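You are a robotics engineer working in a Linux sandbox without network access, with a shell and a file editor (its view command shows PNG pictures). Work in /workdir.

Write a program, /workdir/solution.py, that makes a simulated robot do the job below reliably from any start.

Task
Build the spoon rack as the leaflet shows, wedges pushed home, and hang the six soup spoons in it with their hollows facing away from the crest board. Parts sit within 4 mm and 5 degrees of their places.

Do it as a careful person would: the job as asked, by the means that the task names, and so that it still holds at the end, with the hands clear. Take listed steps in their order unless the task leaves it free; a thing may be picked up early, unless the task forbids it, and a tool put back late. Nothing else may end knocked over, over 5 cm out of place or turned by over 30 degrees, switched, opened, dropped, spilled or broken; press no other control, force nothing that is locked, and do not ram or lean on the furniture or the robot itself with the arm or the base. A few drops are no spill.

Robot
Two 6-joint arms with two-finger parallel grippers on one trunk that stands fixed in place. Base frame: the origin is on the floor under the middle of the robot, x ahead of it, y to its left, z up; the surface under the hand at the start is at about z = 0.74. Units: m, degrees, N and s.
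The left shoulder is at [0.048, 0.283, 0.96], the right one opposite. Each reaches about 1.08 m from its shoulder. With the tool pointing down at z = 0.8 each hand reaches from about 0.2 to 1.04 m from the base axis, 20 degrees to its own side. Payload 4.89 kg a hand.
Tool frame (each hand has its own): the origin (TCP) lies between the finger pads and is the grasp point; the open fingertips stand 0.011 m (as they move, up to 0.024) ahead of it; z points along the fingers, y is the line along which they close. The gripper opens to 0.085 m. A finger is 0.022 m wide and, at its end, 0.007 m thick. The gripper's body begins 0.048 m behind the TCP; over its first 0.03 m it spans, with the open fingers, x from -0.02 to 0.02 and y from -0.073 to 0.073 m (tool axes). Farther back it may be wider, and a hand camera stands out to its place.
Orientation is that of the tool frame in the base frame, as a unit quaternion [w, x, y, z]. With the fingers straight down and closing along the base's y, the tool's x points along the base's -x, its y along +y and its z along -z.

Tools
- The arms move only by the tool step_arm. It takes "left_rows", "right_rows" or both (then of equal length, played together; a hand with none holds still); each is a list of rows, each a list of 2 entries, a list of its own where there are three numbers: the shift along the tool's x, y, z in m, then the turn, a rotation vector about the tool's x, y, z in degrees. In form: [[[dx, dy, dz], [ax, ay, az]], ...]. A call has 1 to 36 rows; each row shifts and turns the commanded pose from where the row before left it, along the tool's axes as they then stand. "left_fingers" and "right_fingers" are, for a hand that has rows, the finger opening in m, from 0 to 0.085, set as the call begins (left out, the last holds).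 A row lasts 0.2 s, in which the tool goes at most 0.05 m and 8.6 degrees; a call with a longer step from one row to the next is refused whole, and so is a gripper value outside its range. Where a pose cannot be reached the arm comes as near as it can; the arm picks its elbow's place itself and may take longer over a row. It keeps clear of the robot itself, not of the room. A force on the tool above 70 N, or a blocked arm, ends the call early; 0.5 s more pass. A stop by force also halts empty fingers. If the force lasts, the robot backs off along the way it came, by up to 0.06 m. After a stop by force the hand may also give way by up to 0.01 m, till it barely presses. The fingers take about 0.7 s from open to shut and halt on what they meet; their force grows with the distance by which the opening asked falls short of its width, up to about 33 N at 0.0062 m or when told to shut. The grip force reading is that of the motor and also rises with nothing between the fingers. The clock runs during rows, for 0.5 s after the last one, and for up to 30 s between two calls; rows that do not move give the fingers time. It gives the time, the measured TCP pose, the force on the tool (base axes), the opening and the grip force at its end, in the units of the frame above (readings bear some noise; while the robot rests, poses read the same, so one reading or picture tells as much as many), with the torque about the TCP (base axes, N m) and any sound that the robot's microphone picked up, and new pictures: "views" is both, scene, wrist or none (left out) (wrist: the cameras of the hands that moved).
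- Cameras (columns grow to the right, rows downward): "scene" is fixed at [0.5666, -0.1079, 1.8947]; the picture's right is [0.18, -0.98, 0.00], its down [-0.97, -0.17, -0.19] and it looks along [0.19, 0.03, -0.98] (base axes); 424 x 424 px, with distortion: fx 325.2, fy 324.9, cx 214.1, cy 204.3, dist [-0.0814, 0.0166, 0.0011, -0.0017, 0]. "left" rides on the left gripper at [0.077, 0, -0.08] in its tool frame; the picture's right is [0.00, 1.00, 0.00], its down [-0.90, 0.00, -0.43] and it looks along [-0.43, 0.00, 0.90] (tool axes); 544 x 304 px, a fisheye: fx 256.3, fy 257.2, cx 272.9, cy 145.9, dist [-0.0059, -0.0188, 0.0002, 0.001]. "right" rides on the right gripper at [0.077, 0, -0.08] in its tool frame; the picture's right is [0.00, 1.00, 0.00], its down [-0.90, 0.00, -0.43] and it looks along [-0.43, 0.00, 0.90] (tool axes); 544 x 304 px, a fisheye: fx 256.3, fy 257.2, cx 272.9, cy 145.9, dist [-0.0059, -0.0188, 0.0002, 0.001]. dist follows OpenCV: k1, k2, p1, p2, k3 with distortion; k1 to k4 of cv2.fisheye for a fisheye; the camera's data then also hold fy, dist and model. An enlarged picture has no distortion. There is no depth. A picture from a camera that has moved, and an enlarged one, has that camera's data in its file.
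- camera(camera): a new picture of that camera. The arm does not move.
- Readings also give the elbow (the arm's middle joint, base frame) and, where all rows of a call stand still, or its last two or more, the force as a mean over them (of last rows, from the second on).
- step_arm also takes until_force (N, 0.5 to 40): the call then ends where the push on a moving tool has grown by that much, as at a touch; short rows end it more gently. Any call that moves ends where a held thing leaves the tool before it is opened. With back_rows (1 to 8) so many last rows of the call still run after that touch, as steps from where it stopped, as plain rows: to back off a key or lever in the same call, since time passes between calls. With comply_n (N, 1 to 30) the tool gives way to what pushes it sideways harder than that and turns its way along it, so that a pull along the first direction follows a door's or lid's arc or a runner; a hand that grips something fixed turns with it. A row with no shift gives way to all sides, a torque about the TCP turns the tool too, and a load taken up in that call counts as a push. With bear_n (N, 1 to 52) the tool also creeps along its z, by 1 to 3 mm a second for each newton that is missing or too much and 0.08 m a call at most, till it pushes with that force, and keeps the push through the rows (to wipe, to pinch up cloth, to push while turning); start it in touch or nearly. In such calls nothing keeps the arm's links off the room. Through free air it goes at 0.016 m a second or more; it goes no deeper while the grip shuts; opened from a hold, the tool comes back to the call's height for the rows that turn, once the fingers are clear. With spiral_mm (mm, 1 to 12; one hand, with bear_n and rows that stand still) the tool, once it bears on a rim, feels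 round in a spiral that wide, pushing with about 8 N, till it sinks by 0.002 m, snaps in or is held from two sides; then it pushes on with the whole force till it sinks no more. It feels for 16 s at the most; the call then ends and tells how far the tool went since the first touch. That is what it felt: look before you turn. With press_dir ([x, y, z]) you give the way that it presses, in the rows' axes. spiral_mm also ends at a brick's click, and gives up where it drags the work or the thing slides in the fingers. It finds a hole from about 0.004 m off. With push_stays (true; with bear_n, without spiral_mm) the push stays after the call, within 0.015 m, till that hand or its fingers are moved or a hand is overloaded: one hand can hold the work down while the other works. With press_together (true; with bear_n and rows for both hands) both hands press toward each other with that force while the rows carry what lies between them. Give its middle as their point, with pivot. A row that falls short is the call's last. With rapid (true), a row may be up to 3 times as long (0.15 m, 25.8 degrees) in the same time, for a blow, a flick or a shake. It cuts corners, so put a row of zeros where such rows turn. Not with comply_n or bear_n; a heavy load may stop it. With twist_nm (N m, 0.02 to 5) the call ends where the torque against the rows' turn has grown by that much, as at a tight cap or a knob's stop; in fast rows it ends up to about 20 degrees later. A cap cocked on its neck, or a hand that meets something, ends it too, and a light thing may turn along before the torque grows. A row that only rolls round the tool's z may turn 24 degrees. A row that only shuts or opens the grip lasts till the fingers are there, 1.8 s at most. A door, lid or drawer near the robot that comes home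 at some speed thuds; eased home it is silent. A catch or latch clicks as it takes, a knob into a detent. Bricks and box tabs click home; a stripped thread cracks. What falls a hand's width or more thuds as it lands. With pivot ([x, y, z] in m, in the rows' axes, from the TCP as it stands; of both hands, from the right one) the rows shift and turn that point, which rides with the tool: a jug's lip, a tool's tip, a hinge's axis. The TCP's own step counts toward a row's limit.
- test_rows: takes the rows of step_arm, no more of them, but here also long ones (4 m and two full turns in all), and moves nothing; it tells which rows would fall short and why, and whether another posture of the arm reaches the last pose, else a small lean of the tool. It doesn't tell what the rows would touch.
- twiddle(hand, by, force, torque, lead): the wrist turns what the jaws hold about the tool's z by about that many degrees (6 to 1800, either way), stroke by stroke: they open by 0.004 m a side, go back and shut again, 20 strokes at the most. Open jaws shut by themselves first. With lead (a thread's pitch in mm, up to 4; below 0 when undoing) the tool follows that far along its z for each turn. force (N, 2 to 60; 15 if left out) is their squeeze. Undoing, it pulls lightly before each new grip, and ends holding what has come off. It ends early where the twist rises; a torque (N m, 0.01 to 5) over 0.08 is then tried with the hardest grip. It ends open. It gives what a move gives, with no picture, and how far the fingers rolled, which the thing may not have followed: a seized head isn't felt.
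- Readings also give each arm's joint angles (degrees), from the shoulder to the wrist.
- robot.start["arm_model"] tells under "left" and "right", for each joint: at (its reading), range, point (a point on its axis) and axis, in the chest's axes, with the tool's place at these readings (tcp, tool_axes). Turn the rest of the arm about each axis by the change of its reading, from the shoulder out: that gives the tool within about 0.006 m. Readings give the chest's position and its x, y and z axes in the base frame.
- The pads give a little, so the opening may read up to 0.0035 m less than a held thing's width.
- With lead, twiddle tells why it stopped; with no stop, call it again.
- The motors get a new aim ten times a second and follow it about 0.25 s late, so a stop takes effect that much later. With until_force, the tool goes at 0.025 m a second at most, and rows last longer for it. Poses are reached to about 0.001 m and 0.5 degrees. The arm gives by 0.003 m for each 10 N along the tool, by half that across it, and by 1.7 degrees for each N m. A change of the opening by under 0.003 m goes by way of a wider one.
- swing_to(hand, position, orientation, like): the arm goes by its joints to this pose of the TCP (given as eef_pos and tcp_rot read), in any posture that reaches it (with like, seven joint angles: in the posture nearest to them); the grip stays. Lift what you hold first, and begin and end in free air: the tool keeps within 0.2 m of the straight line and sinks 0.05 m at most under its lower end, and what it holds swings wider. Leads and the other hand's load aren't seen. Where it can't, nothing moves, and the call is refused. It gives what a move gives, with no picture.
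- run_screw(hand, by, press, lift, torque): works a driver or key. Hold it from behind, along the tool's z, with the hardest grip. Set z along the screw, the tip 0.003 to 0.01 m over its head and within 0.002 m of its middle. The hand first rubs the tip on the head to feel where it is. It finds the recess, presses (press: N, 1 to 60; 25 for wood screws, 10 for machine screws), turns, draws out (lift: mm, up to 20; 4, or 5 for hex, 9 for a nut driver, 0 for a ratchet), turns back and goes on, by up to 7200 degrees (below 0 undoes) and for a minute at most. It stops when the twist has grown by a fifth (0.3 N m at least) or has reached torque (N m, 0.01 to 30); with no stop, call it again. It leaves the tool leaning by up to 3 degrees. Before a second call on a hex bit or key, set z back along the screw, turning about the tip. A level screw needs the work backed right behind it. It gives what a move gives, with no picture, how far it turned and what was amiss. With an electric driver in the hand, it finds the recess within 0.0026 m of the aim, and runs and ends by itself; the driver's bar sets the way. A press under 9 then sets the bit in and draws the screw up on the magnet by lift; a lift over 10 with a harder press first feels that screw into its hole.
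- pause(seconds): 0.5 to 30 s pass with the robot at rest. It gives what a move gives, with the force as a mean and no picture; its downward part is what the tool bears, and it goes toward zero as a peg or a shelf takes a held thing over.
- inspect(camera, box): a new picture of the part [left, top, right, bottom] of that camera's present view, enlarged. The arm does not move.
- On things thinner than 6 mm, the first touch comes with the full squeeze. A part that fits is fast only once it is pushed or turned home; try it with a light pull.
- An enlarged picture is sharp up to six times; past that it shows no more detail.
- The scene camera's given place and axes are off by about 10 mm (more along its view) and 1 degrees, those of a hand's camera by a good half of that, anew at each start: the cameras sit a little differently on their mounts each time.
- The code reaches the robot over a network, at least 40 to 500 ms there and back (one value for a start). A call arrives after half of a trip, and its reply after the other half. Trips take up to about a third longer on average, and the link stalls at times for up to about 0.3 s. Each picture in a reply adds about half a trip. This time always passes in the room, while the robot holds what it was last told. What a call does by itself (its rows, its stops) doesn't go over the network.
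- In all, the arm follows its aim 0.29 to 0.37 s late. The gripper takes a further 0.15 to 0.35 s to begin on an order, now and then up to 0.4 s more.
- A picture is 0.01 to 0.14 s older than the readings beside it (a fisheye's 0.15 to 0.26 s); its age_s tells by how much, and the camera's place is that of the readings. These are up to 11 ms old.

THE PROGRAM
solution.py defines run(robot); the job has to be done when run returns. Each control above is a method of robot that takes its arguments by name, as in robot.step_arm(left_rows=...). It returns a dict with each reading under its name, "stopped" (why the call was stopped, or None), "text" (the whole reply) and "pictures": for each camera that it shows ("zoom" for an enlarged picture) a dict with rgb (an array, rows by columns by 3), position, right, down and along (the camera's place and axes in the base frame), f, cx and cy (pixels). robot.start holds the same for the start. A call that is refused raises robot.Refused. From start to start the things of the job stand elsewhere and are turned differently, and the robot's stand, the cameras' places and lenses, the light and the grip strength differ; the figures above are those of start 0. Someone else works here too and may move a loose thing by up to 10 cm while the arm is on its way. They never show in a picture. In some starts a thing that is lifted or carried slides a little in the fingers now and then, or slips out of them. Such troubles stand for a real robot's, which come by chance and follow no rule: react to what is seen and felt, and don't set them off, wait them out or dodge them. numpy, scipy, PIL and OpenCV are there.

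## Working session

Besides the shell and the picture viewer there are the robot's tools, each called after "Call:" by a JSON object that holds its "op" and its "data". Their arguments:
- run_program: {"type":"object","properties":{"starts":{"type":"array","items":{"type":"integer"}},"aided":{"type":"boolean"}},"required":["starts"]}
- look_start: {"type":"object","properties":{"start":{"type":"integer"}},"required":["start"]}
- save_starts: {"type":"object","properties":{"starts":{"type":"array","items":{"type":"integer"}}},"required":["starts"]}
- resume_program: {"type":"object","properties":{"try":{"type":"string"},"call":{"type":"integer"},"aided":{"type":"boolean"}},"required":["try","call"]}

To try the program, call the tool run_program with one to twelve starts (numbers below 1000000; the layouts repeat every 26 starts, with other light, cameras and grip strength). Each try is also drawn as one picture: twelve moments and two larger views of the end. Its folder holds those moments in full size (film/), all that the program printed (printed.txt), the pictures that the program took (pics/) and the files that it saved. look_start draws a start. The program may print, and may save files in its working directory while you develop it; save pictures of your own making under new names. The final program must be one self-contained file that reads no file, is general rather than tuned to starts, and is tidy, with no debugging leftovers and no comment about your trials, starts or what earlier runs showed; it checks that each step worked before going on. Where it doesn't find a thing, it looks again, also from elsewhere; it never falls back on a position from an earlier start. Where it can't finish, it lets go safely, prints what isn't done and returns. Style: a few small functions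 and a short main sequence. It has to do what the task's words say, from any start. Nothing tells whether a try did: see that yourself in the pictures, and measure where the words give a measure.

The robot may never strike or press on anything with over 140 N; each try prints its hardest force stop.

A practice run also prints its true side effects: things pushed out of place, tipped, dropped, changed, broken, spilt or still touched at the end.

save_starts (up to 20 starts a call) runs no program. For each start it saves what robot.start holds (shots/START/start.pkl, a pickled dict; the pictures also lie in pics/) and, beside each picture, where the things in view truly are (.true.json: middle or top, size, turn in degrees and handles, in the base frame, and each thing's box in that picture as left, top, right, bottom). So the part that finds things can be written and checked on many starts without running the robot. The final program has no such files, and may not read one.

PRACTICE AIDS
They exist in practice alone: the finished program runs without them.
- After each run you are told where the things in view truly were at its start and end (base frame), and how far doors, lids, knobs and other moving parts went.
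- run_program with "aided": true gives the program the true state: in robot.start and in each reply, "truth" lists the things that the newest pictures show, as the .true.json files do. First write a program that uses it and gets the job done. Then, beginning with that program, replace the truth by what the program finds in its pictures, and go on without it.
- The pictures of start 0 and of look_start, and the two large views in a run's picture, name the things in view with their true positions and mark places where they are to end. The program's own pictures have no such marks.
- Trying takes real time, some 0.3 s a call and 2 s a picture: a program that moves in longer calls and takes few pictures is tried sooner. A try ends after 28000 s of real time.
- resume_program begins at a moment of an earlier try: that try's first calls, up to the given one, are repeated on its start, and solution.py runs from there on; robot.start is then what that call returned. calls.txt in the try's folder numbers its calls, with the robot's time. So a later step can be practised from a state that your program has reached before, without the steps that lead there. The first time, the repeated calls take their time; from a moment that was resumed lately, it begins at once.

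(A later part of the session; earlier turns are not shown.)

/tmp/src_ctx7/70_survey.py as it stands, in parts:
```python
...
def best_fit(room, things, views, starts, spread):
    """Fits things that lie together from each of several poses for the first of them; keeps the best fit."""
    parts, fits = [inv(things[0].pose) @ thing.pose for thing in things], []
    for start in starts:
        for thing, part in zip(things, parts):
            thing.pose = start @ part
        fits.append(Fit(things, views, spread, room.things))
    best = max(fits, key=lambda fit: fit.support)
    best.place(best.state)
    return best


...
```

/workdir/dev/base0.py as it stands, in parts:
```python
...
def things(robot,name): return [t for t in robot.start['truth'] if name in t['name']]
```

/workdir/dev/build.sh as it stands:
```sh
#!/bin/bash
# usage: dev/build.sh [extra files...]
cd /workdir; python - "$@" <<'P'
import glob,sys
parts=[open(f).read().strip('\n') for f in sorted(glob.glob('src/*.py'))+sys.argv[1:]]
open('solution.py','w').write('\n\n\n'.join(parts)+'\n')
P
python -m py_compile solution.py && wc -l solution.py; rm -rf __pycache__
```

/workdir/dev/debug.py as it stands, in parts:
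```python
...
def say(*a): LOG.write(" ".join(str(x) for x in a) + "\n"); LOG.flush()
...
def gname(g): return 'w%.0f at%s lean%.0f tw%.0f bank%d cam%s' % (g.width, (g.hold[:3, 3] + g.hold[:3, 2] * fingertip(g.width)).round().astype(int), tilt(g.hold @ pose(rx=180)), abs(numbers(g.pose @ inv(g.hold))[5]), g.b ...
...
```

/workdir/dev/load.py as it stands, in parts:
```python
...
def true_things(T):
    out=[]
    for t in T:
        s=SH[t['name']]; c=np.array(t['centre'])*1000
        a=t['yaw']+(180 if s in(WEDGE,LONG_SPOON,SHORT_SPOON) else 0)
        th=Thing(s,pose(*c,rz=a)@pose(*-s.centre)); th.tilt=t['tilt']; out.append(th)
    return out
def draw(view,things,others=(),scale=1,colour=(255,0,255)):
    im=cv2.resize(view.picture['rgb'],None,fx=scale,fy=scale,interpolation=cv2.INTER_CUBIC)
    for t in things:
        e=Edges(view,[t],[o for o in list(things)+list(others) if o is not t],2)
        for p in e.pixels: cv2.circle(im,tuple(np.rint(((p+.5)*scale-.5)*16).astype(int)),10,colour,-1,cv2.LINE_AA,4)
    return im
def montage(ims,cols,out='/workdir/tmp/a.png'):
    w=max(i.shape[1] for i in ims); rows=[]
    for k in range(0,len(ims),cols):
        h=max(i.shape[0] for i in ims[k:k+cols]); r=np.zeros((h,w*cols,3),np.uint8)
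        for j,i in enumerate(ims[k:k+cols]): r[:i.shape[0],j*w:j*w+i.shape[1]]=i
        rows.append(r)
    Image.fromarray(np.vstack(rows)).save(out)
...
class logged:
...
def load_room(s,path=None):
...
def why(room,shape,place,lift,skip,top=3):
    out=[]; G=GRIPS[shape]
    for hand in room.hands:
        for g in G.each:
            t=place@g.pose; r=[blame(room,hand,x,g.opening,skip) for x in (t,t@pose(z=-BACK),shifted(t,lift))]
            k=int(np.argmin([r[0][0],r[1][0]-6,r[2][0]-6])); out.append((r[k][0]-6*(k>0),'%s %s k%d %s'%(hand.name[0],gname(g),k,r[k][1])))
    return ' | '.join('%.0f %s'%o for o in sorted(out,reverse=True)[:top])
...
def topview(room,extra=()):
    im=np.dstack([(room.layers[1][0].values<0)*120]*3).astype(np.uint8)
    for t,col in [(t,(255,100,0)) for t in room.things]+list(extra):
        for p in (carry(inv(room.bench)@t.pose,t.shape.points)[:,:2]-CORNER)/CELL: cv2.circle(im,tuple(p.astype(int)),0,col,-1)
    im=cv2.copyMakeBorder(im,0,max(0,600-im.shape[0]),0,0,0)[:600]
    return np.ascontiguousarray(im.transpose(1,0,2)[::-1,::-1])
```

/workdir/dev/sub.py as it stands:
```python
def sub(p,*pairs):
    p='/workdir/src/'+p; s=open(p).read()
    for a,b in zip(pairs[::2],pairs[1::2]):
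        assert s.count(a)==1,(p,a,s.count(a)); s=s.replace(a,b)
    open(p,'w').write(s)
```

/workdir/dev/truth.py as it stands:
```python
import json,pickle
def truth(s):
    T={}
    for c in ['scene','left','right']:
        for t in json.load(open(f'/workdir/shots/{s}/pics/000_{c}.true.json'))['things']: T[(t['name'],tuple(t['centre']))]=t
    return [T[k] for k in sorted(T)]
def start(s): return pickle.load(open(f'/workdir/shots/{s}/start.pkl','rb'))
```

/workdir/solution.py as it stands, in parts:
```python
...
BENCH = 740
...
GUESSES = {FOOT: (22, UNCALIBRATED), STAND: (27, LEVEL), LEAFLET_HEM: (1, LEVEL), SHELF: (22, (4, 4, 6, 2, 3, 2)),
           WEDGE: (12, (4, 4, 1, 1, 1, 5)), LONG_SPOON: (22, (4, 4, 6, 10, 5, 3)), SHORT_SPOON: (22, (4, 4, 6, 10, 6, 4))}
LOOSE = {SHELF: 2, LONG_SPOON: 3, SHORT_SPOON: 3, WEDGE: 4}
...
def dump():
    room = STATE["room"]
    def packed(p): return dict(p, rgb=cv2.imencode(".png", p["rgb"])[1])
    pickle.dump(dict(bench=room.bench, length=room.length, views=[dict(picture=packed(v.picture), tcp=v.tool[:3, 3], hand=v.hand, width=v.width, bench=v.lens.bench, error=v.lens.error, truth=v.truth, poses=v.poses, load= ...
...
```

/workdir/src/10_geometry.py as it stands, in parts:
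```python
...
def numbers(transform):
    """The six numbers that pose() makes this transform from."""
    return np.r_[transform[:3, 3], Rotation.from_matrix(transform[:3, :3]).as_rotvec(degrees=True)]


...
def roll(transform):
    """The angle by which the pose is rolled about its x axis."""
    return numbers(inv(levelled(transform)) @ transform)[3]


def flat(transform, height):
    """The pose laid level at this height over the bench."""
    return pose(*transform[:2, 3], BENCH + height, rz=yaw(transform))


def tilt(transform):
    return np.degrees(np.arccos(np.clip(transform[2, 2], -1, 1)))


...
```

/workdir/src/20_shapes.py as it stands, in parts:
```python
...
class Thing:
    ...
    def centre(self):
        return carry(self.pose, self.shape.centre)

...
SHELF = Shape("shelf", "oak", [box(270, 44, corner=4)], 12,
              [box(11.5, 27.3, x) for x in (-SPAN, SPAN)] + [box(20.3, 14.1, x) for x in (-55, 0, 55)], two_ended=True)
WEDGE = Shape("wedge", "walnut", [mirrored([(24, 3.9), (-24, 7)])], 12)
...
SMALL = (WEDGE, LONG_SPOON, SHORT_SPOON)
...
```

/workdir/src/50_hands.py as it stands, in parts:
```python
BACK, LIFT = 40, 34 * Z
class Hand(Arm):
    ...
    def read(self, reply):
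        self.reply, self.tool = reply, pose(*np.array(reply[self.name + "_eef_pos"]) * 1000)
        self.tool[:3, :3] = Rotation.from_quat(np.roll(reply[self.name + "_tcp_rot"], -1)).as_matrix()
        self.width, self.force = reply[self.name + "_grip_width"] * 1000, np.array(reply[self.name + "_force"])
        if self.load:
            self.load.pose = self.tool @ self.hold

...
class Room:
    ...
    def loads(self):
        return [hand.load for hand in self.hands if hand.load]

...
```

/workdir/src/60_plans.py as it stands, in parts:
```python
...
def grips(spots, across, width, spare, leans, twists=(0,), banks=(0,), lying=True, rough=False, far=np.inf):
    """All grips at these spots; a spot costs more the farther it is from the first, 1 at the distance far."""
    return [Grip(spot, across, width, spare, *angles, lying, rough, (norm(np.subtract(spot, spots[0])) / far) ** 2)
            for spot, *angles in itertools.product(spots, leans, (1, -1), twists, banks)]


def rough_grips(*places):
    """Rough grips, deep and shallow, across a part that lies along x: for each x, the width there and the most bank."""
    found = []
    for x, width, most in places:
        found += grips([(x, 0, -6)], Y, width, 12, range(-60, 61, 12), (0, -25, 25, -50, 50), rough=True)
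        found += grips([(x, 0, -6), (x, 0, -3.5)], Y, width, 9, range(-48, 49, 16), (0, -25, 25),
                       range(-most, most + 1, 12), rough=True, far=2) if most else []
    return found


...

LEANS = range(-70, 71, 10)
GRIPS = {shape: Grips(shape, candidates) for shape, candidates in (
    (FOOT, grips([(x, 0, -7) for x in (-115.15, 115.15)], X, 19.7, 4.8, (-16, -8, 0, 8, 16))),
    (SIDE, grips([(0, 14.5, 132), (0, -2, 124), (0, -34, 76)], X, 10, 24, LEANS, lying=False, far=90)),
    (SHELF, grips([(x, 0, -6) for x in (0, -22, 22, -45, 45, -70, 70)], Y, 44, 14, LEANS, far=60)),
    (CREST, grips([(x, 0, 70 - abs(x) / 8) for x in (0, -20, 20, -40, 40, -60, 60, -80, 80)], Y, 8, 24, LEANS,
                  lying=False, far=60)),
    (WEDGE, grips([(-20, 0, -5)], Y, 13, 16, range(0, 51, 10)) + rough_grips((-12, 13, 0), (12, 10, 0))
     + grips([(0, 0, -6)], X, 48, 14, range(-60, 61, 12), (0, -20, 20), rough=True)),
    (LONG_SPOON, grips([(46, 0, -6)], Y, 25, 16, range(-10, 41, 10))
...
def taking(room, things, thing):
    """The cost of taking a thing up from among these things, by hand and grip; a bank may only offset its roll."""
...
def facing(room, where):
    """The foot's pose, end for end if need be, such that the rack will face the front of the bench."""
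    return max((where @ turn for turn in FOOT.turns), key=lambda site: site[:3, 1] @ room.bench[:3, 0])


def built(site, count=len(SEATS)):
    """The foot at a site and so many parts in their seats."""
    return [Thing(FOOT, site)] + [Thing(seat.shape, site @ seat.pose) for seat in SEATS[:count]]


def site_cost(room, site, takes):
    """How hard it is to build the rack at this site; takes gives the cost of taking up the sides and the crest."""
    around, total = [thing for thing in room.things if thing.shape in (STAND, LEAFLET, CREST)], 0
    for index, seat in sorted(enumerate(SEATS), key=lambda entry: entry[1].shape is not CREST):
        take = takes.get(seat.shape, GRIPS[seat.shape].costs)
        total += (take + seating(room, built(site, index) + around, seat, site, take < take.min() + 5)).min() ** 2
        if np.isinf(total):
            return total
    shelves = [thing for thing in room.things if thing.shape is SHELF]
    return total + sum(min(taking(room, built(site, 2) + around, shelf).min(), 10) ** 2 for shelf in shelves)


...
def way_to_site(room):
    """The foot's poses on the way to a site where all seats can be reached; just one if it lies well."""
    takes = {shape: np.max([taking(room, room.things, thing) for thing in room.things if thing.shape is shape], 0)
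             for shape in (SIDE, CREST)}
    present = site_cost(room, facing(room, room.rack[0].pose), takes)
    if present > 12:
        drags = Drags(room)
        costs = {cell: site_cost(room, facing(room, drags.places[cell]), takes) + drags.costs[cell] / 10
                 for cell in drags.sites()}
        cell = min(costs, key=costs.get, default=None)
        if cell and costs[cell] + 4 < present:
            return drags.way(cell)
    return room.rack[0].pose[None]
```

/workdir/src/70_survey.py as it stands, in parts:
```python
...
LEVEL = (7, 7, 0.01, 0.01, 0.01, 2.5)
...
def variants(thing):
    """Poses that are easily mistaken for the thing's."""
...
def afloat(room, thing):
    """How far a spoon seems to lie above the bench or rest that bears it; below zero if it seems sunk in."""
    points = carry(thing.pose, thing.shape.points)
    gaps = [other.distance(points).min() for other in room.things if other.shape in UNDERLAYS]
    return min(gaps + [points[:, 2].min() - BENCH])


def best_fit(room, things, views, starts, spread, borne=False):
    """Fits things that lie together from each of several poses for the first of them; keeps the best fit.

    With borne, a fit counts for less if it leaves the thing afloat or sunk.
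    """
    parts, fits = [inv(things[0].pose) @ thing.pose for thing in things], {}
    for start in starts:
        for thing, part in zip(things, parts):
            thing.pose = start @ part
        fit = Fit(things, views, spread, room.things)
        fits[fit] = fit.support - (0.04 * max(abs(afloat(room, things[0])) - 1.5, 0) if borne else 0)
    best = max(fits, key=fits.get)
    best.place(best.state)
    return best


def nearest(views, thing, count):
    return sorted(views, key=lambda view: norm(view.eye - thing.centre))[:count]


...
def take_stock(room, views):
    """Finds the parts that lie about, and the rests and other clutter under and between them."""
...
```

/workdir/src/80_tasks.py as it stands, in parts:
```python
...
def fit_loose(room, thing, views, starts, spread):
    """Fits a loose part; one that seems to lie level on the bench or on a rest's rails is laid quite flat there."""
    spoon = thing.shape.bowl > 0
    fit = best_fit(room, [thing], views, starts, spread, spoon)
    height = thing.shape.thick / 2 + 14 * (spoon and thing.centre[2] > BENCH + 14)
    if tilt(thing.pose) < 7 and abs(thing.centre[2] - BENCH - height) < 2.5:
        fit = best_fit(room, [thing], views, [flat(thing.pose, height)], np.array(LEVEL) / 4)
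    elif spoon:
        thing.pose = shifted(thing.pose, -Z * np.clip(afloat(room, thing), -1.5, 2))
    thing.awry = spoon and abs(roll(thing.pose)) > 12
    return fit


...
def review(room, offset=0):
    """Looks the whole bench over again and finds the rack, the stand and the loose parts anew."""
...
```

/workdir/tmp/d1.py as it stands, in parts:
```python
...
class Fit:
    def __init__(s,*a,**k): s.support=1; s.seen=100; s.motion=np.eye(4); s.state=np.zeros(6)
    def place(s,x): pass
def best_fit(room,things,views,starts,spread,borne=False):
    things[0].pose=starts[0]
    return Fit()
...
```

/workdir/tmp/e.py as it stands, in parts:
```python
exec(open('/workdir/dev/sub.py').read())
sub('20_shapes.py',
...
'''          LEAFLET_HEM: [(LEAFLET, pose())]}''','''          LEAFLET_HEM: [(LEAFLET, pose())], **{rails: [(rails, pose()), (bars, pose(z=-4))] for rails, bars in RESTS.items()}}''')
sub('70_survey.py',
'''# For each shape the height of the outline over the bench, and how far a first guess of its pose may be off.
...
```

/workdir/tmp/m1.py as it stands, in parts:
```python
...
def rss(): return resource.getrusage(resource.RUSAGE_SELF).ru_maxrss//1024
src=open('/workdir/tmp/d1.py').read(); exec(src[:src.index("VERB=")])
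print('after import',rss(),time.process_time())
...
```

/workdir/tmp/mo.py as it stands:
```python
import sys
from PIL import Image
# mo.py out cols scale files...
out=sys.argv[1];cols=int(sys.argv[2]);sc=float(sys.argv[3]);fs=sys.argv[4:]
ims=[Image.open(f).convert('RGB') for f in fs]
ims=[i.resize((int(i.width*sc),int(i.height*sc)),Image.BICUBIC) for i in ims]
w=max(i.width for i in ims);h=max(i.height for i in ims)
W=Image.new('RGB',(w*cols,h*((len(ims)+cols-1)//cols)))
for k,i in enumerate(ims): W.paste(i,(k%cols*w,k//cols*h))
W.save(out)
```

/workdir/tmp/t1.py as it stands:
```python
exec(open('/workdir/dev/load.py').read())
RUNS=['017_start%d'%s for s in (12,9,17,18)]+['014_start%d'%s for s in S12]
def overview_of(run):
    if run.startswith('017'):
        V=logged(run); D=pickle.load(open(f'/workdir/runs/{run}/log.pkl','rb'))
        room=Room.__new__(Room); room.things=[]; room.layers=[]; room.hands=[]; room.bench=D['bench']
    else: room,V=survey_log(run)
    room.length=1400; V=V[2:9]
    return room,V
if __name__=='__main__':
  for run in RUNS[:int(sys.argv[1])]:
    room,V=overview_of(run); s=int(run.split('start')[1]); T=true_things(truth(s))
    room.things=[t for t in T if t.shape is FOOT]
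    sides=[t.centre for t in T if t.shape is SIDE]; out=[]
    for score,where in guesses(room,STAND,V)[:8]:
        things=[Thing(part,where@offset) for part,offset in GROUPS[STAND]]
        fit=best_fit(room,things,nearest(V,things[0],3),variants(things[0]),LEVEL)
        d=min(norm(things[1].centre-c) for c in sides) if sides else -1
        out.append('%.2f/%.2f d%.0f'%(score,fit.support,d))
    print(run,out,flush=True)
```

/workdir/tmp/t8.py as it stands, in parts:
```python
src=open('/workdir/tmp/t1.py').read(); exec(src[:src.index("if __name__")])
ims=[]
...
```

```bash
cd /workdir; export OMP_NUM_THREADS=1 OPENBLAS_NUM_THREADS=1; cat > tmp/e1.py <<'E'
exec(open('/workdir/dev/sub.py').read())
sub('60_plans.py',
'''        found += grips([(x, 0, -6)], Y, width, 12, range(-60, 61, 12), (0, -25, 25, -50, 50), rough=True)''',
'''        found += grips([(x, 0, -6)], Y, width, 12, ROUGH_LEANS, (0, -25, 25, -50, 50), rough=True)''',
'''LEANS = range(-70, 71, 10)
''','''LEANS, ROUGH_LEANS = range(-70, 71, 10), (-60, -52, -45, -40, -33, -24, -12, 0, 12, 24, 33, 40, 45, 52, 60)
''',
'range(-60, 61, 12), (0, -20, 20), rough=True)),','ROUGH_LEANS, range(-24, 25, 8), rough=True)),',
'''def site_cost(room, site, takes):
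    """How hard it is to build the rack at this site; takes gives the cost of taking up the sides and the crest."""''',
'''def site_cost(room, site, takes, waiting):
    """How hard it is to build the rack at this site and to take up the waiting parts from beside it.

    takes gives the cost of taking up the sides and the crest.
    """''',
'''    shelves = [thing for thing in room.things if thing.shape is SHELF]
    return total + sum(min(taking(room, built(site, 2) + around, shelf).min(), 10) ** 2 for shelf in shelves)''',
'''    return total + sum(min(taking(room, built(site, 2 if thing.shape is SHELF else 4) + around, thing).min(), 12) ** 2
                       for thing in waiting)''',
'''    present = site_cost(room, facing(room, room.rack[0].pose), takes)
''','''    waiting = [thing for thing in room.things
               if thing.shape is SHELF or thing.shape is WEDGE and np.isinf(taking(room, room.things, thing).min())]
    present = site_cost(room, facing(room, room.rack[0].pose), takes, waiting)
''',
'facing(room, drags.places[cell]), takes)','facing(room, drags.places[cell]), takes, waiting)')
E
python tmp/e1.py
cat >> dev/debug.py <<'E'
SKIP = set()
_empty = empty_seats
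def empty_seats(room, seats): return [s for s in _empty(room, seats) if s not in SKIP]
def persist(room, step, *arguments):
    setbacks = []
    while True:
        try:
            if setbacks: review(room, (0, 120, 250)[len(setbacks) % 3])
            return step(room, *arguments)
        except Trouble as trouble:
            setbacks.append((len(room.rack), len(SKIP)))
            if setbacks.count(setbacks[-1]) > 3:
                seat = (empty_seats(room, arguments[0]) + [None])[0] if arguments else None
                if not seat or seat.shape not in SMALL or room.loads() or len(SKIP) > 1: raise
                SKIP.add(seat); say("!! SKIPPED", seat.name)
E
cat > tmp/x1.py <<'E'
src=open('/workdir/tmp/t1.py').read(); exec(src[:src.index("if __name__")])
for run in RUNS:
    s=int(run.split('start')[1])
    if s not in map(int,sys.argv[1:]): continue
    room,V=overview_of(run); r0=load_room(s); room.length=r0.length; room.hands=r0.hands; room.misses=[]
    room.things=[t for t in r0.things if t.shape not in LOOSE]; room.rack=r0.rack; room.stock=r0.stock
    for h in room.hands: h.room=room
    t0=time.time(); take_stock(room,V); room.wall=30
    print(s,'%.0fs'%(time.time()-t0),[t.shape.name[:2] for t in room.things])
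    for t in room.things:
        if t.shape.bowl:
            fit=fit_loose(room,t,nearest(V,t,3),variants(t),GUESSES[t.shape][1]); c=taking(room,room.things,t); tt=min(true_things(truth(s)),key=lambda o:norm(o.centre-t.centre))
            print('   %s sup%.2f tilt %.0f/%.0f roll %.0f afloat %.1f err'%(t.shape.name[:2],fit.support,tt.tilt,tilt(t.pose),roll(t.pose),afloat(room,t)),tt.centre-t.centre,'%.1f'%c.min(),gname(GRIPS[t.shape].each[c.min(0).argmin()]),flush=True)
    pickle.dump(dict(bench=room.bench,length=room.length,clutter=room.layers[1][0].values<0,things=[(t.shape.name+("%d"%t.shape.high[1] if t.shape in UNDERLAYS else ""),t.pose) for t in room.things]),open('/workdir/tmp/room%d.pkl'%s,'wb'))
E
(timeout 550 python tmp/x1.py 0 2 3 5 6 7 9 > tmp/o1.txt 2>&1 &  timeout 550 python tmp/x1.py 1 8 13 15 16 22 17 18 > tmp/o2.txt 2>&1; wait); cat tmp/o1.txt tmp/o2.txt | grep -v "tilt 0/0.* [0-2]\.[0-9] w"
```

```text
9 27s ['fo', 'st', 'si', 'si', 'cr', 'le', 'sh', 'sh', 'lo', 'lo', 'lo', 'sh', 'sh', 'sh', 'sp', 're', 'sp', 're', 'we', 'we', 'we', 'we']
   lo sup0.94 tilt 10/14 roll -13 afloat 0.0 err [ 1.03 -0.9  -0.28] 0.0 w25 at[46  0 -3] lean10 tw0 b0
   sh sup0.87 tilt 15/15 roll 8 afloat -0.0 err [ 0.53 -0.46 -0.35] 0.0 w25 at[33  0 -3] lean10 tw0 b0
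   sh sup0.80 tilt 30/29 roll 28 afloat 0.0 err [ 0.63 -0.64 -0.69] 1.7 w24 at[35  0 -2] lean16 tw0 b0
0 29s ['fo', 'st', 'si', 'si', 'cr', 'le', 'sh', 'sh', 'lo', 'lo', 'lo', 'sh', 'sh', 'sh', 'sp', 're', 'sp', 're', 'we', 'we', 'we', 'we']
   lo sup0.83 tilt 3/3 roll -3 afloat 0.0 err [ 0.26 -0.38 -0.47] 0.0 w25 at[46  0 -3] lean10 tw0 b0
   sh sup0.85 tilt 0/4 roll -3 afloat 0.0 err [-0.39 -0.71 -2.58] 0.0 w25 at[33  0 -5] lean0 tw0 b0
   sh sup0.92 tilt 0/2 roll -0 afloat 0.0 err [-0.03 -0.08 -1.7 ] 2.3 w17 at[64  0  1] lean33 tw25 b0
2 28s ['fo', 'st', 'si', 'si', 'cr', 'le', 'sh', 'sh', 'lo', 'lo', 'sh', 'sh', 'sp', 're', 'sp', 're', 'we', 'we', 'we']
   lo sup0.75 tilt 3/3 roll 1 afloat 0.0 err [ 0.19 -2.86  0.64] 0.7 w25 at[51  0  2] lean40 tw0 b0
   lo sup0.62 tilt 0/21 roll 20 afloat -6.6 err [-1.44 -1.94  1.64] 0.0 w25 at[46  0 -5] lean0 tw0 b0
   sh sup0.60 tilt 3/32 roll 32 afloat -1.1 err [ 0.58  0.35 -1.8 ] 0.5 w25 at[38  0  2] lean40 tw0 b0
3 34s ['fo', 'st', 'si', 'si', 'cr', 'le', 'sh', 'sh', 'lo', 'lo', 'lo', 'sh', 'sh', 'sh', 'sp', 're', 'sp', 're', 'we', 'we', 'we', 'we']
   lo sup0.81 tilt 5/10 roll -8 afloat -0.0 err [-0.53 -0.45 -1.26] 0.0 w25 at[46  0 -5] lean0 tw0 b0
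   sh sup0.87 tilt 9/8 roll 0 afloat 0.0 err [-0.08 -0.3  -0.63] 0.0 w25 at[33  0 -5] lean0 tw0 b0
   sh sup0.77 tilt 0/5 roll 1 afloat 0.0 err [-0.4  -0.59 -4.38] 6.6 w17 at[62  0 -1] lean24 tw50 b0
   sh sup0.83 tilt 0/7 roll -6 afloat 0.0 err [ 0.32 -0.43 -3.92] 0.3 w25 at[33  0 -3] lean10 tw0 b0
5 34s ['fo', 'st', 'si', 'si', 'cr', 'le', 'sh', 'sh', 'lo', 'lo', 'lo', 'sh', 'sh', 'sh', 'sp', 're', 'sp', 're', 'we', 'we', 'we', 'we']
   lo sup0.84 tilt 3/5 roll -4 afloat 0.0 err [ 0.74 -0.63 -0.85] 0.3 w25 at[49  0  0] lean30 tw0 b0
   sh sup0.86 tilt 11/10 roll 2 afloat 0.0 err [ 1.04 -0.53 -0.1 ] 0.3 w25 at[36  0  0] lean30 tw0 b0
   sh sup0.78 tilt 17/14 roll 11 afloat 0.1 err [ 0.8   0.24 -0.04] 0.0 w25 at[33  0 -5] lean0 tw0 b0
6 39s ['fo', 'st', 'si', 'si', 'cr', 'le', 'sh', 'sh', 'lo', 'lo', 'lo', 'sh', 'sh', 'sh', 'sp', 're', 'sp', 're', 'we', 'we', 'we', 'we']
   lo sup0.94 tilt 9/6 roll -2 afloat 0.0 err [ 0.84  0.24 -0.17] 0.1 w25 at[48  0 -1] lean20 tw0 b0
   lo sup0.90 tilt 21/20 roll -18 afloat 0.4 err [ 0.45  0.57 -0.53] 0.0 w25 at[46  0 -5] lean0 tw0 b0
   lo sup0.83 tilt 0/1 roll -1 afloat 0.6 err [ 1.35  0.24 -0.75] 1.0 w16 at[131   0  -3] lean12 tw0 b0
7 31s ['fo', 'st', 'si', 'si', 'cr', 'le', 'sh', 'sh', 'lo', 'lo', 'lo', 'sh', 'sh', 'sh', 'sp', 're', 'sp', 're', 'we', 'we', 'we', 'we']
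   lo sup0.92 tilt 0/6 roll 6 afloat 1.5 err [ 0.44  0.88 -4.27] 0.0 w25 at[46  0 -5] lean0 tw0 b0
   lo sup0.87 tilt 0/3 roll -3 afloat 0.0 err [ 0.73  0.92 -1.58] 0.0 w25 at[46  0 -5] lean0 tw0 b0
   lo sup0.83 tilt 0/8 roll -8 afloat 0.0 err [ 0.01  0.91 -2.02] 0.0 w25 at[46  0 -5] lean0 tw0 b0
   sh sup0.88 tilt 0/3 roll -3 afloat 0.0 err [ 0.1   0.83 -1.47] 0.0 w25 at[33  0 -5] lean0 tw0 b0
   sh sup0.83 tilt 0/5 roll -5 afloat 1.9 err [ 1.62  0.47 -4.19] 0.0 w25 at[33  0 -3] lean10 tw0 b0
   sh sup0.67 tilt 0/21 roll -20 afloat 0.0 err [ 1.15 -0.29 -6.78] 1.2 w17 at[62  0 -1] lean24 tw0 b0
17 27s ['fo', 'st', 'si', 'si', 'cr', 'le', 'sh', 'sh', 'lo', 'lo', 'lo', 'sh', 'sh', 'sh', 'sp', 're', 'sp', 're', 'we', 'we', 'we', 'we']
   sh sup0.85 tilt 0/4 roll -3 afloat 0.1 err [ 1.68 -1.46 -2.3 ] 2.3 w24 at[30  0  1] lean32 tw25 b0
   sh sup0.88 tilt 0/6 roll 6 afloat 0.0 err [-0.04  0.65 -2.67] 1.0 w15 at[87  0 -3] lean12 tw0 b0
18 27s ['fo', 'st', 'si', 'si', 'cr', 'le', 'sh', 'sh', 'lo', 'lo', 'lo', 'sh', 'sh', 'sh', 'sp', 're', 'sp', 're', 'we', 'we', 'we', 'we']
   lo sup0.88 tilt 0/6 roll 6 afloat 0.7 err [ 0.75 -2.36 -5.22] 1.2 w16 at[128   0  -1] lean24 tw0 b0
   sh sup0.91 tilt 0/7 roll 7 afloat -0.0 err [-0.96 -0.36 -3.41] 0.0 w25 at[33  0 -5] lean0 tw0 b0
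1 29s ['fo', 'st', 'si', 'si', 'cr', 'le', 'sh', 'sh', 'lo', 'lo', 'lo', 'sh', 'sh', 'sh', 'sp', 're', 'sp', 're', 'we', 'we', 'we', 'we']
   lo sup0.89 tilt 8/11 roll -6 afloat 0.0 err [ 3.09  1.61 -3.31] 0.0 w25 at[46  0 -5] lean0 tw0 b0
   sh sup0.91 tilt 0/4 roll 3 afloat 0.0 err [ 0.16  0.52 -2.53] 0.0 w25 at[33  0 -5] lean0 tw0 b0
   sh sup0.88 tilt 6/5 roll -4 afloat 0.0 err [ 1.04  1.42 -0.04] 0.0 w25 at[33  0 -5] lean0 tw0 b0
8 32s ['fo', 'st', 'si', 'si', 'cr', 'le', 'sh', 'sh', 'lo', 'lo', 'lo', 'sh', 'sh', 'sh', 'sp', 're', 'sp', 're', 'we', 'we', 'we']
   lo sup0.83 tilt 8/13 roll 11 afloat -0.7 err [ 0.91 -0.5   0.83] 1.5 w18 at[77  0  2] lean40 tw0 b0
   lo sup0.83 tilt 0/3 roll 3 afloat 0.0 err [-0.89  0.74 -2.07] 0.0 w25 at[46  0 -5] lean0 tw0 b0
   sh sup0.85 tilt 0/5 roll -4 afloat 0.0 err [ 1.76 -0.87 -3.34] 2.3 w17 at[64  0  1] lean32 tw25 b0
   sh sup0.79 tilt 22/20 roll -12 afloat 0.0 err [ 0.54 -0.02  0.08] 0.1 w25 at[33  0 -3] lean10 tw0 b0
13 36s ['fo', 'st', 'si', 'si', 'cr', 'le', 'sh', 'sh', 'lo', 'lo', 'lo', 'sh', 'sh', 'sh', 'sp', 're', 'sp', 're', 'we', 'we', 'we', 'we']
   lo sup0.83 tilt 0/10 roll -10 afloat 0.0 err [-1.06  0.61 -1.9 ] 0.0 w25 at[46  0 -3] lean10 tw0 b0
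   lo sup0.84 tilt 40/36 roll 36 afloat 0.0 err [ 0.49 -0.08 -1.08] 2.3 w25 at[37  0  3] lean48 tw0 b-12
   sh sup0.84 tilt 0/2 roll -2 afloat 0.0 err [ 0.41 -0.01 -1.17] 0.0 w25 at[33  0 -5] lean0 tw0 b0
   sh sup0.86 tilt 4/7 roll 6 afloat 0.0 err [ 0.45 -0.23 -0.19] 0.0 w25 at[33  0 -5] lean0 tw0 b0
   sh sup0.81 tilt 28/25 roll -25 afloat 0.3 err [ 1.06 -1.21 -2.12] 1.1 w17 at[61  0 -2] lean16 tw0 b0
15 38s ['fo', 'st', 'si', 'si', 'cr', 'le', 'sh', 'sh', 'lo', 'lo', 'lo', 'sh', 'sh', 'sh', 'sp', 're', 'sp', 're', 'we', 'we', 'we']
   sh sup0.87 tilt 13/15 roll -13 afloat 0.0 err [ 0.11  0.55 -0.39] 0.0 w25 at[33  0 -3] lean10 tw0 b0
   sh sup0.84 tilt 0/3 roll -0 afloat 0.0 err [-0.15 -0.22 -2.9 ] 5.2 w17 at[62  0 -1] lean24 tw50 b0
16 35s ['fo', 'st', 'si', 'si', 'cr', 'le', 'sh', 'sh', 'lo', 'lo', 'lo', 'sh', 'sh', 'sh', 'sp', 're', 'sp', 're', 'we', 'we', 'we', 'we']
   lo sup0.85 tilt 0/4 roll -4 afloat -5.6 err [-0.55  2.2   4.05] inf w25 at[46  0 -3] lean10 tw0 b0
   sh sup0.78 tilt 22/21 roll 14 afloat -0.4 err [ 0.57  0.76 -0.05] 0.6 w25 at[33  0 -3] lean10 tw0 b0
22 29s ['fo', 'st', 'si', 'si', 'cr', 'le', 'sh', 'sh', 'lo', 'lo', 'lo', 'sh', 'sh', 'sh', 'sp', 're', 'sp', 're', 'we', 'we', 'we', 'we']
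   lo sup0.91 tilt 8/4 roll -3 afloat -0.0 err [-0.06 -0.31 -0.11] 0.4 w25 at[49  0  0] lean30 tw0 b0
   lo sup0.70 tilt 13/12 roll 9 afloat 0.0 err [-0.4   0.67  0.17] 0.0 w25 at[46  0 -5] lean0 tw0 b0
```

```bash
cd /workdir; export OMP_NUM_THREADS=1 OPENBLAS_NUM_THREADS=1; cat > tmp/e1.py <<'E'
exec(open('/workdir/dev/sub.py').read())
sub('70_survey.py',
'''    With borne, a fit counts for less if it leaves the thing afloat or sunk.
    """
    parts, fits = [inv(things[0].pose) @ thing.pose for thing in things], {}''',
'''    A fit's merit is its support; with borne, it is less if the fit leaves the thing afloat or sunk.
    """
    parts, fits = [inv(things[0].pose) @ thing.pose for thing in things], []''',
'''        fit = Fit(things, views, spread, room.things)
        fits[fit] = fit.support - (0.04 * max(abs(afloat(room, things[0])) - 1.5, 0) if borne else 0)
    best = max(fits, key=fits.get)
''','''        fits.append(Fit(things, views, spread, room.things))
        fits[-1].merit = fits[-1].support - (0.04 * max(abs(afloat(room, things[0])) - 1.5, 0) if borne else 0)
    best = max(fits, key=lambda fit: fit.merit)
''')
sub('80_tasks.py',
'''    height = thing.shape.thick / 2 + 14 * (spoon and thing.centre[2] > BENCH + 14)
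    if tilt(thing.pose) < 7 and abs(thing.centre[2] - BENCH - height) < 2.5:
        fit = best_fit(room, [thing], views, [flat(thing.pose, height)], np.array(LEVEL) / 4)
    elif spoon:
''','''    height = thing.shape.thick / 2 + 14 * (spoon and thing.centre[2] > BENCH + 16)
    favour = 0.2 - 0.02 * abs(thing.centre[2] - BENCH - height) - 0.008 * tilt(thing.pose)
    if favour > 0.02:
        level = best_fit(room, [thing], views, [flat(thing.pose, height)], np.array(LEVEL) / 4, spoon)
        fit = level if level.merit + favour > fit.merit else fit
        fit.place(fit.state)
    if spoon:
''')
E
python tmp/e1.py; sed -i 's/s.support=1; s.seen=100;/s.support=s.merit=1; s.seen=100;/' tmp/d1.py; cat tmp/t1.py | head -30; cat > tmp/x2.py <<'E'
src=open('/workdir/tmp/t1.py').read(); exec(src[:src.index("if __name__")])
room,V=overview_of([r for r in RUNS if r.endswith('start2')][0]); T=true_things(truth(2))
print([(v.hand,v.lens.error,v.lens.bench) for v in V[:1]+V[-1:]])
montage([draw(v,T,scale=1.4) for v in V[:4]],2)
E
python tmp/x2.py
```

```text
exec(open('/workdir/dev/load.py').read())
RUNS=['017_start%d'%s for s in (12,9,17,18)]+['014_start%d'%s for s in S12]
def overview_of(run):
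    if run.startswith('017'):
        V=logged(run); D=pickle.load(open(f'/workdir/runs/{run}/log.pkl','rb'))
        room=Room.__new__(Room); room.things=[]; room.layers=[]; room.hands=[]; room.bench=D['bench']
    else: room,V=survey_log(run)
    room.length=1400; V=V[2:9]
    return room,V
if __name__=='__main__':
  for run in RUNS[:int(sys.argv[1])]:
    room,V=overview_of(run); s=int(run.split('start')[1]); T=true_things(truth(s))
    room.things=[t for t in T if t.shape is FOOT]
    sides=[t.centre for t in T if t.shape is SIDE]; out=[]
    for score,where in guesses(room,STAND,V)[:8]:
        things=[Thing(part,where@offset) for part,offset in GROUPS[STAND]]
        fit=best_fit(room,things,nearest(V,things[0],3),variants(things[0]),LEVEL)
        d=min(norm(things[1].centre-c) for c in sides) if sides else -1
        out.append('%.2f/%.2f d%.0f'%(score,fit.support,d))
    print(run,out,flush=True)
[('right', array([ -0.81,  -3.54, -18.58,  -0.52,   0.22,   0.51,   1.  ]), array([-0.15, -0.13,  4.84], dtype=float32)), ('left', array([-0.02,  0.03,  0.04,  0.01, -0.06,  0.38,  0.2 ]), array([-0.17, -0.15,  4.87], dtype=float32))]
```

View /workdir/tmp/a.png

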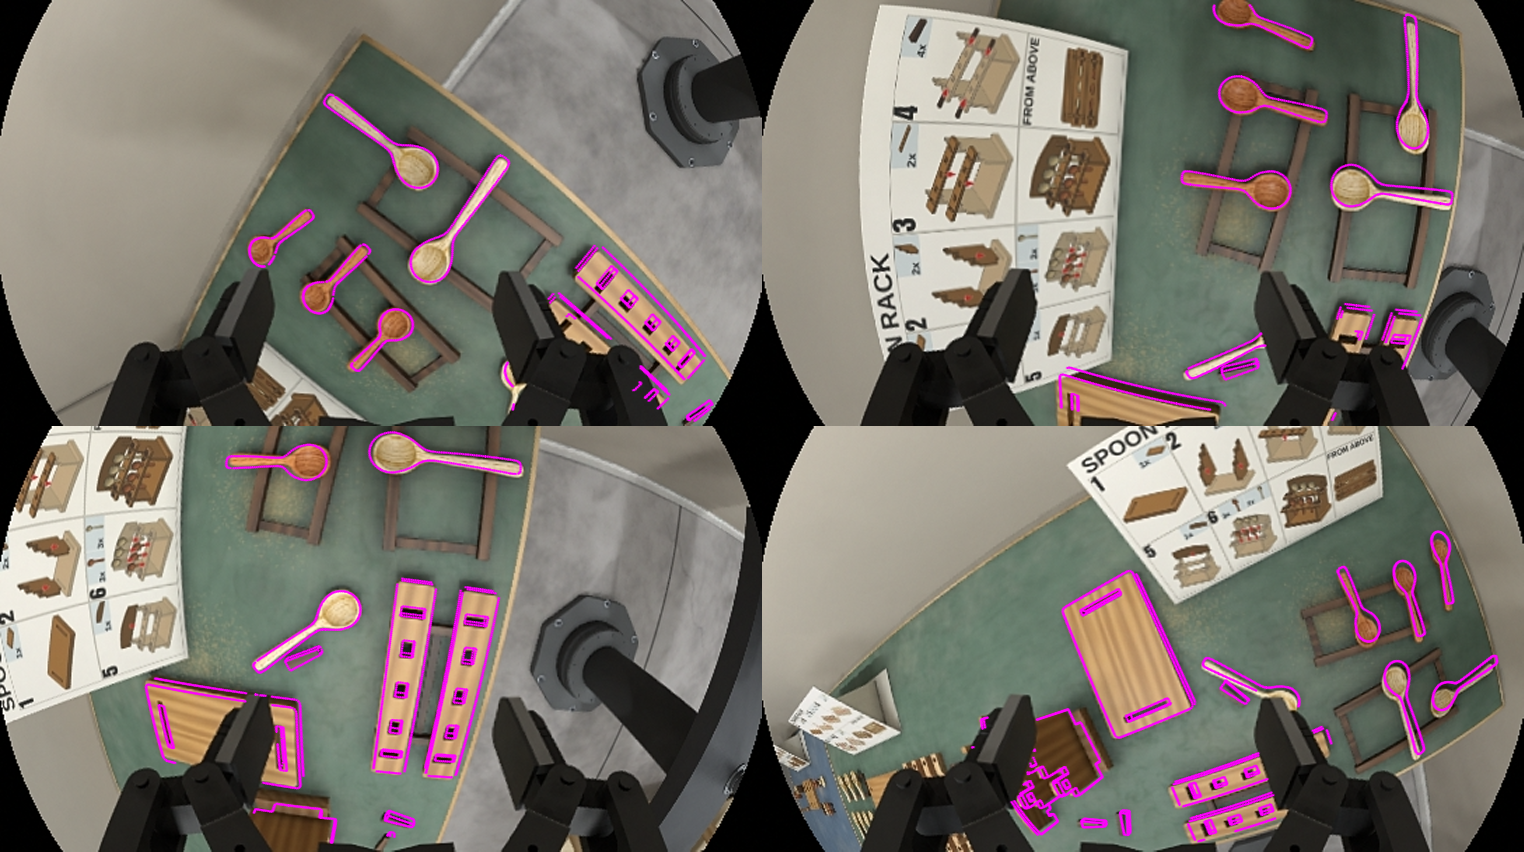

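```bash
cd /workdir; export OMP_NUM_THREADS=1 OPENBLAS_NUM_THREADS=1
(timeout 500 python tmp/d1.py q 7 13 > tmp/o1.txt 2>&1 &  timeout 500 python tmp/d1.py q 3 16 > tmp/o2.txt 2>&1; wait); cat tmp/o1.txt tmp/o2.txt; dev/build.sh dev/debug.py
```

```text
the rack is built and the spoons hang in it
7 sim1031 cpu129 weL5> foR0> siL1 siL0 shR0 shL0 weR1 weL3> weL1 weL7> weR4 [no grip brings the wedge nearer to its place] crL2 loR4> loL0 loR1 loR1 shR2> shL0 shR4> shL2 shR5> shL2
the rack is built and the spoons hang in it
13 sim903 cpu152 weR5> siR0 siR0 shR0 shR0 weR1 weR4 weR3> weR0 weR3> weR0 crR0 loR0 loR2 loR5> loR1 shR0 shR4> shR2 shR5> shR2
the rack is built and the spoons hang in it
3 sim856 cpu92 shR28> foR0> siR0 siL0 shR0 shR0 weR1 weL1 weR0 weL7> weL0 crL1 loR0 loR1 loR5> loL1 shR0 shR2 [no grip brings the short cherry spoon nearer to its place]
the rack is built and the spoons hang in it
16 sim848 cpu143 siL0 siL0 shL0 shL0 weL1 weL1 weL3> weL0 weL5> weL0 crL0 loL0 loL1 loL1 shL0 shL4> shL2 shL5> shL3
1748 solution.py
```

```bash
cd /workdir; export OMP_NUM_THREADS=1 OPENBLAS_NUM_THREADS=1; cat > tmp/d3.py <<'E'
# dry run that explains "no grip"
src=open('/workdir/tmp/d1.py').read(); exec(src[:src.index("VERB=")])
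_take=take
def take(room,plan,move):
    try: return _take(room,plan,move)
    except Trouble as e:
        t=move.thing; print('FAIL',e,numbers(t.pose).round(),'site',numbers(room.rack[0].pose).round(),'take',taking(room,room.things,t).min(1),why(room,t.shape,t.pose,LIFT,[t],4))
        montage([cv2.resize(topview(room,[(t,(0,255,0))]),None,fx=1.5,fy=1.5)],1,'/workdir/tmp/f%s.png'%s); raise
exec(src[src.index("VERB="):])
E
(timeout 500 python tmp/d3.py v 7 > tmp/o1.txt 2>&1 &  timeout 500 python tmp/d3.py v 3 > tmp/o2.txt 2>&1; wait); cat tmp/o1.txt tmp/o2.txt; python tmp/mo.py tmp/a.png 2 1 tmp/f7.png tmp/f3.png
```

```text
   wedge l w48 at[ 0  0 -5] lean0 tw0 b0 5.3 to [687. 161. -26.]
   foot r w20 at[115   1  -3] lean16 tw0 b0 0.1 to [897. -13. -83.]
   side l w10 at[  0   6 114] lean40 tw0 b0 0.6 seat
   side l w10 at[  0  17 119] lean10 tw0 b0 0.0 seat
   shelf r w44 at[ 0  0 -3] lean10 tw0 b0 0.1 seat
   shelf l w44 at[-5  0  2] lean40 tw0 b0 0.5 seat
   wedge r w13 at[-12   0   4] lean50 tw0 b0 0.8 seat
   wedge l w13 at[-20   0  -4] lean0 tw0 b0 2.8 to [696. 264. 101.]
   wedge l w13 at[-12   0   4] lean50 tw0 b0 0.8 seat
   wedge l w10 at[12  0 -5] lean0 tw0 b0 6.7 to [687. 161. -26.]
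   wedge r w13 at[-12   0   4] lean50 tw0 b0 3.7 seat
FAIL no grip brings the wedge nearer to its place [1066.   82.  746.   -0.   -0. -126.] site [897. -13. 762.  -0.   0. -83.] take [inf inf] -16 l w48 at[0 6 3] lean45 tw8 b0 k1 shelf7 ball65(r46) sl7 | -16 l w48 at[0 6 3] lean45 tw8 b0 k1 shelf7 ball65(r46) sl28 | -18 l w48 at[0 6 3] lean45 tw0 b0 k1 side3 ball40(r14) sl15 | -18 l w48 at[0 6 3] lean45 tw0 b0 k1 side3 ball61(r14) sl26
   crest b l w8 at[-9  0 61] lean60 tw0 b0 1.7 seat
   long as r w16 at[126   0   1] lean32 tw0 b0 3.8 to [679. 376. -77.]
   long as l w25 at[46  0 -5] lean0 tw0 b0 0.0 seat
   long as r w25 at[49  0  0] lean30 tw0 b0 1.4 seat
   long as r w25 at[49  0  0] lean30 tw0 b0 1.4 seat
   short c r w25 at[33  0 -5] lean0 tw0 b0 2.0 to [695. 147.  98.]
   short c l w25 at[33  0 -3] lean10 tw0 b0 0.0 seat
   short c r w25 at[33  0 -5] lean0 tw0 b0 4.0 to [695. 147.  98.]
   short c l w25 at[36  0  0] lean30 tw0 b0 2.0 seat
   short c r w17 at[62  0 -1] lean24 tw0 b0 5.2 to [719. 207.  70.]
   short c l w25 at[36  0  0] lean30 tw0 b0 2.0 seat
the rack is built and the spoons hang in it
7 sim1031 cpu115 [no grip brings the wedge nearer to its place]
   short c r w25 at[33  0 -3] lean10 tw0 b0 27.5 to [651. 139.  75.]
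   foot r w20 at[115   1  -3] lean16 tw0 b0 0.1 to [844. -66. -85.]
   side r w10 at[  0   4 113] lean30 tw0 b0 0.3 seat
   side l w10 at[  0  17 119] lean10 tw0 b0 0.0 seat
   shelf r w44 at[ 0  0 -5] lean0 tw0 b0 0.0 seat
   shelf r w44 at[ 0  0 -3] lean10 tw0 b0 0.0 seat
   wedge r w13 at[-15   0   3] lean40 tw0 b0 1.2 seat
   wedge l w13 at[-15   0   3] lean40 tw0 b0 1.2 seat
   wedge r w13 at[-20   0  -2] lean10 tw0 b0 0.0 seat
   wedge l w48 at[0 5 2] lean40 tw0 b0 6.8 to [637. 361. -77.]
   wedge l w13 at[-20   0  -2] lean10 tw0 b0 0.0 seat
   crest b l w8 at[-30   0  57] lean50 tw0 b0 1.2 seat
   long as r w25 at[46  0 -5] lean0 tw0 b0 0.0 seat
   long as r w25 at[51  0  2] lean40 tw0 b0 1.4 seat
   long as r w18 at[68  0  1] lean32 tw25 b0 5.2 to [ 715.  406. -133.]
   long as l w25 at[51  0  2] lean40 tw0 b0 0.9 seat
   short c r w25 at[33  0 -3] lean10 tw0 b0 0.0 seat
   short c r w25 at[36  0  0] lean30 tw0 b0 2.0 seat
FAIL no grip brings the short cherry spoon nearer to its place [ 966. -350.  746.    0.    0.  100.] site [844. -66. 762.   0.   0. -85.] take [inf inf] -2 r w15 at[93  0  2] lean40 tw50 b0 k0 rest's rails15 ball46(r4) sl39 | -2 r w15 at[93  0  2] lean40 tw50 b0 k0 rest's rails15 ball27(r4) sl39 | -2 r w15 at[92  0  1] lean33 tw50 b0 k0 rest's rails15 ball47(r4) sl43 | -2 r w15 at[92  0  1] lean33 tw50 b0 k0 rest's rails15 ball26(r4) sl45
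the rack is built and the spoons hang in it
3 sim856 cpu101 [no grip brings the short cherry spoon nearer to its place]
```

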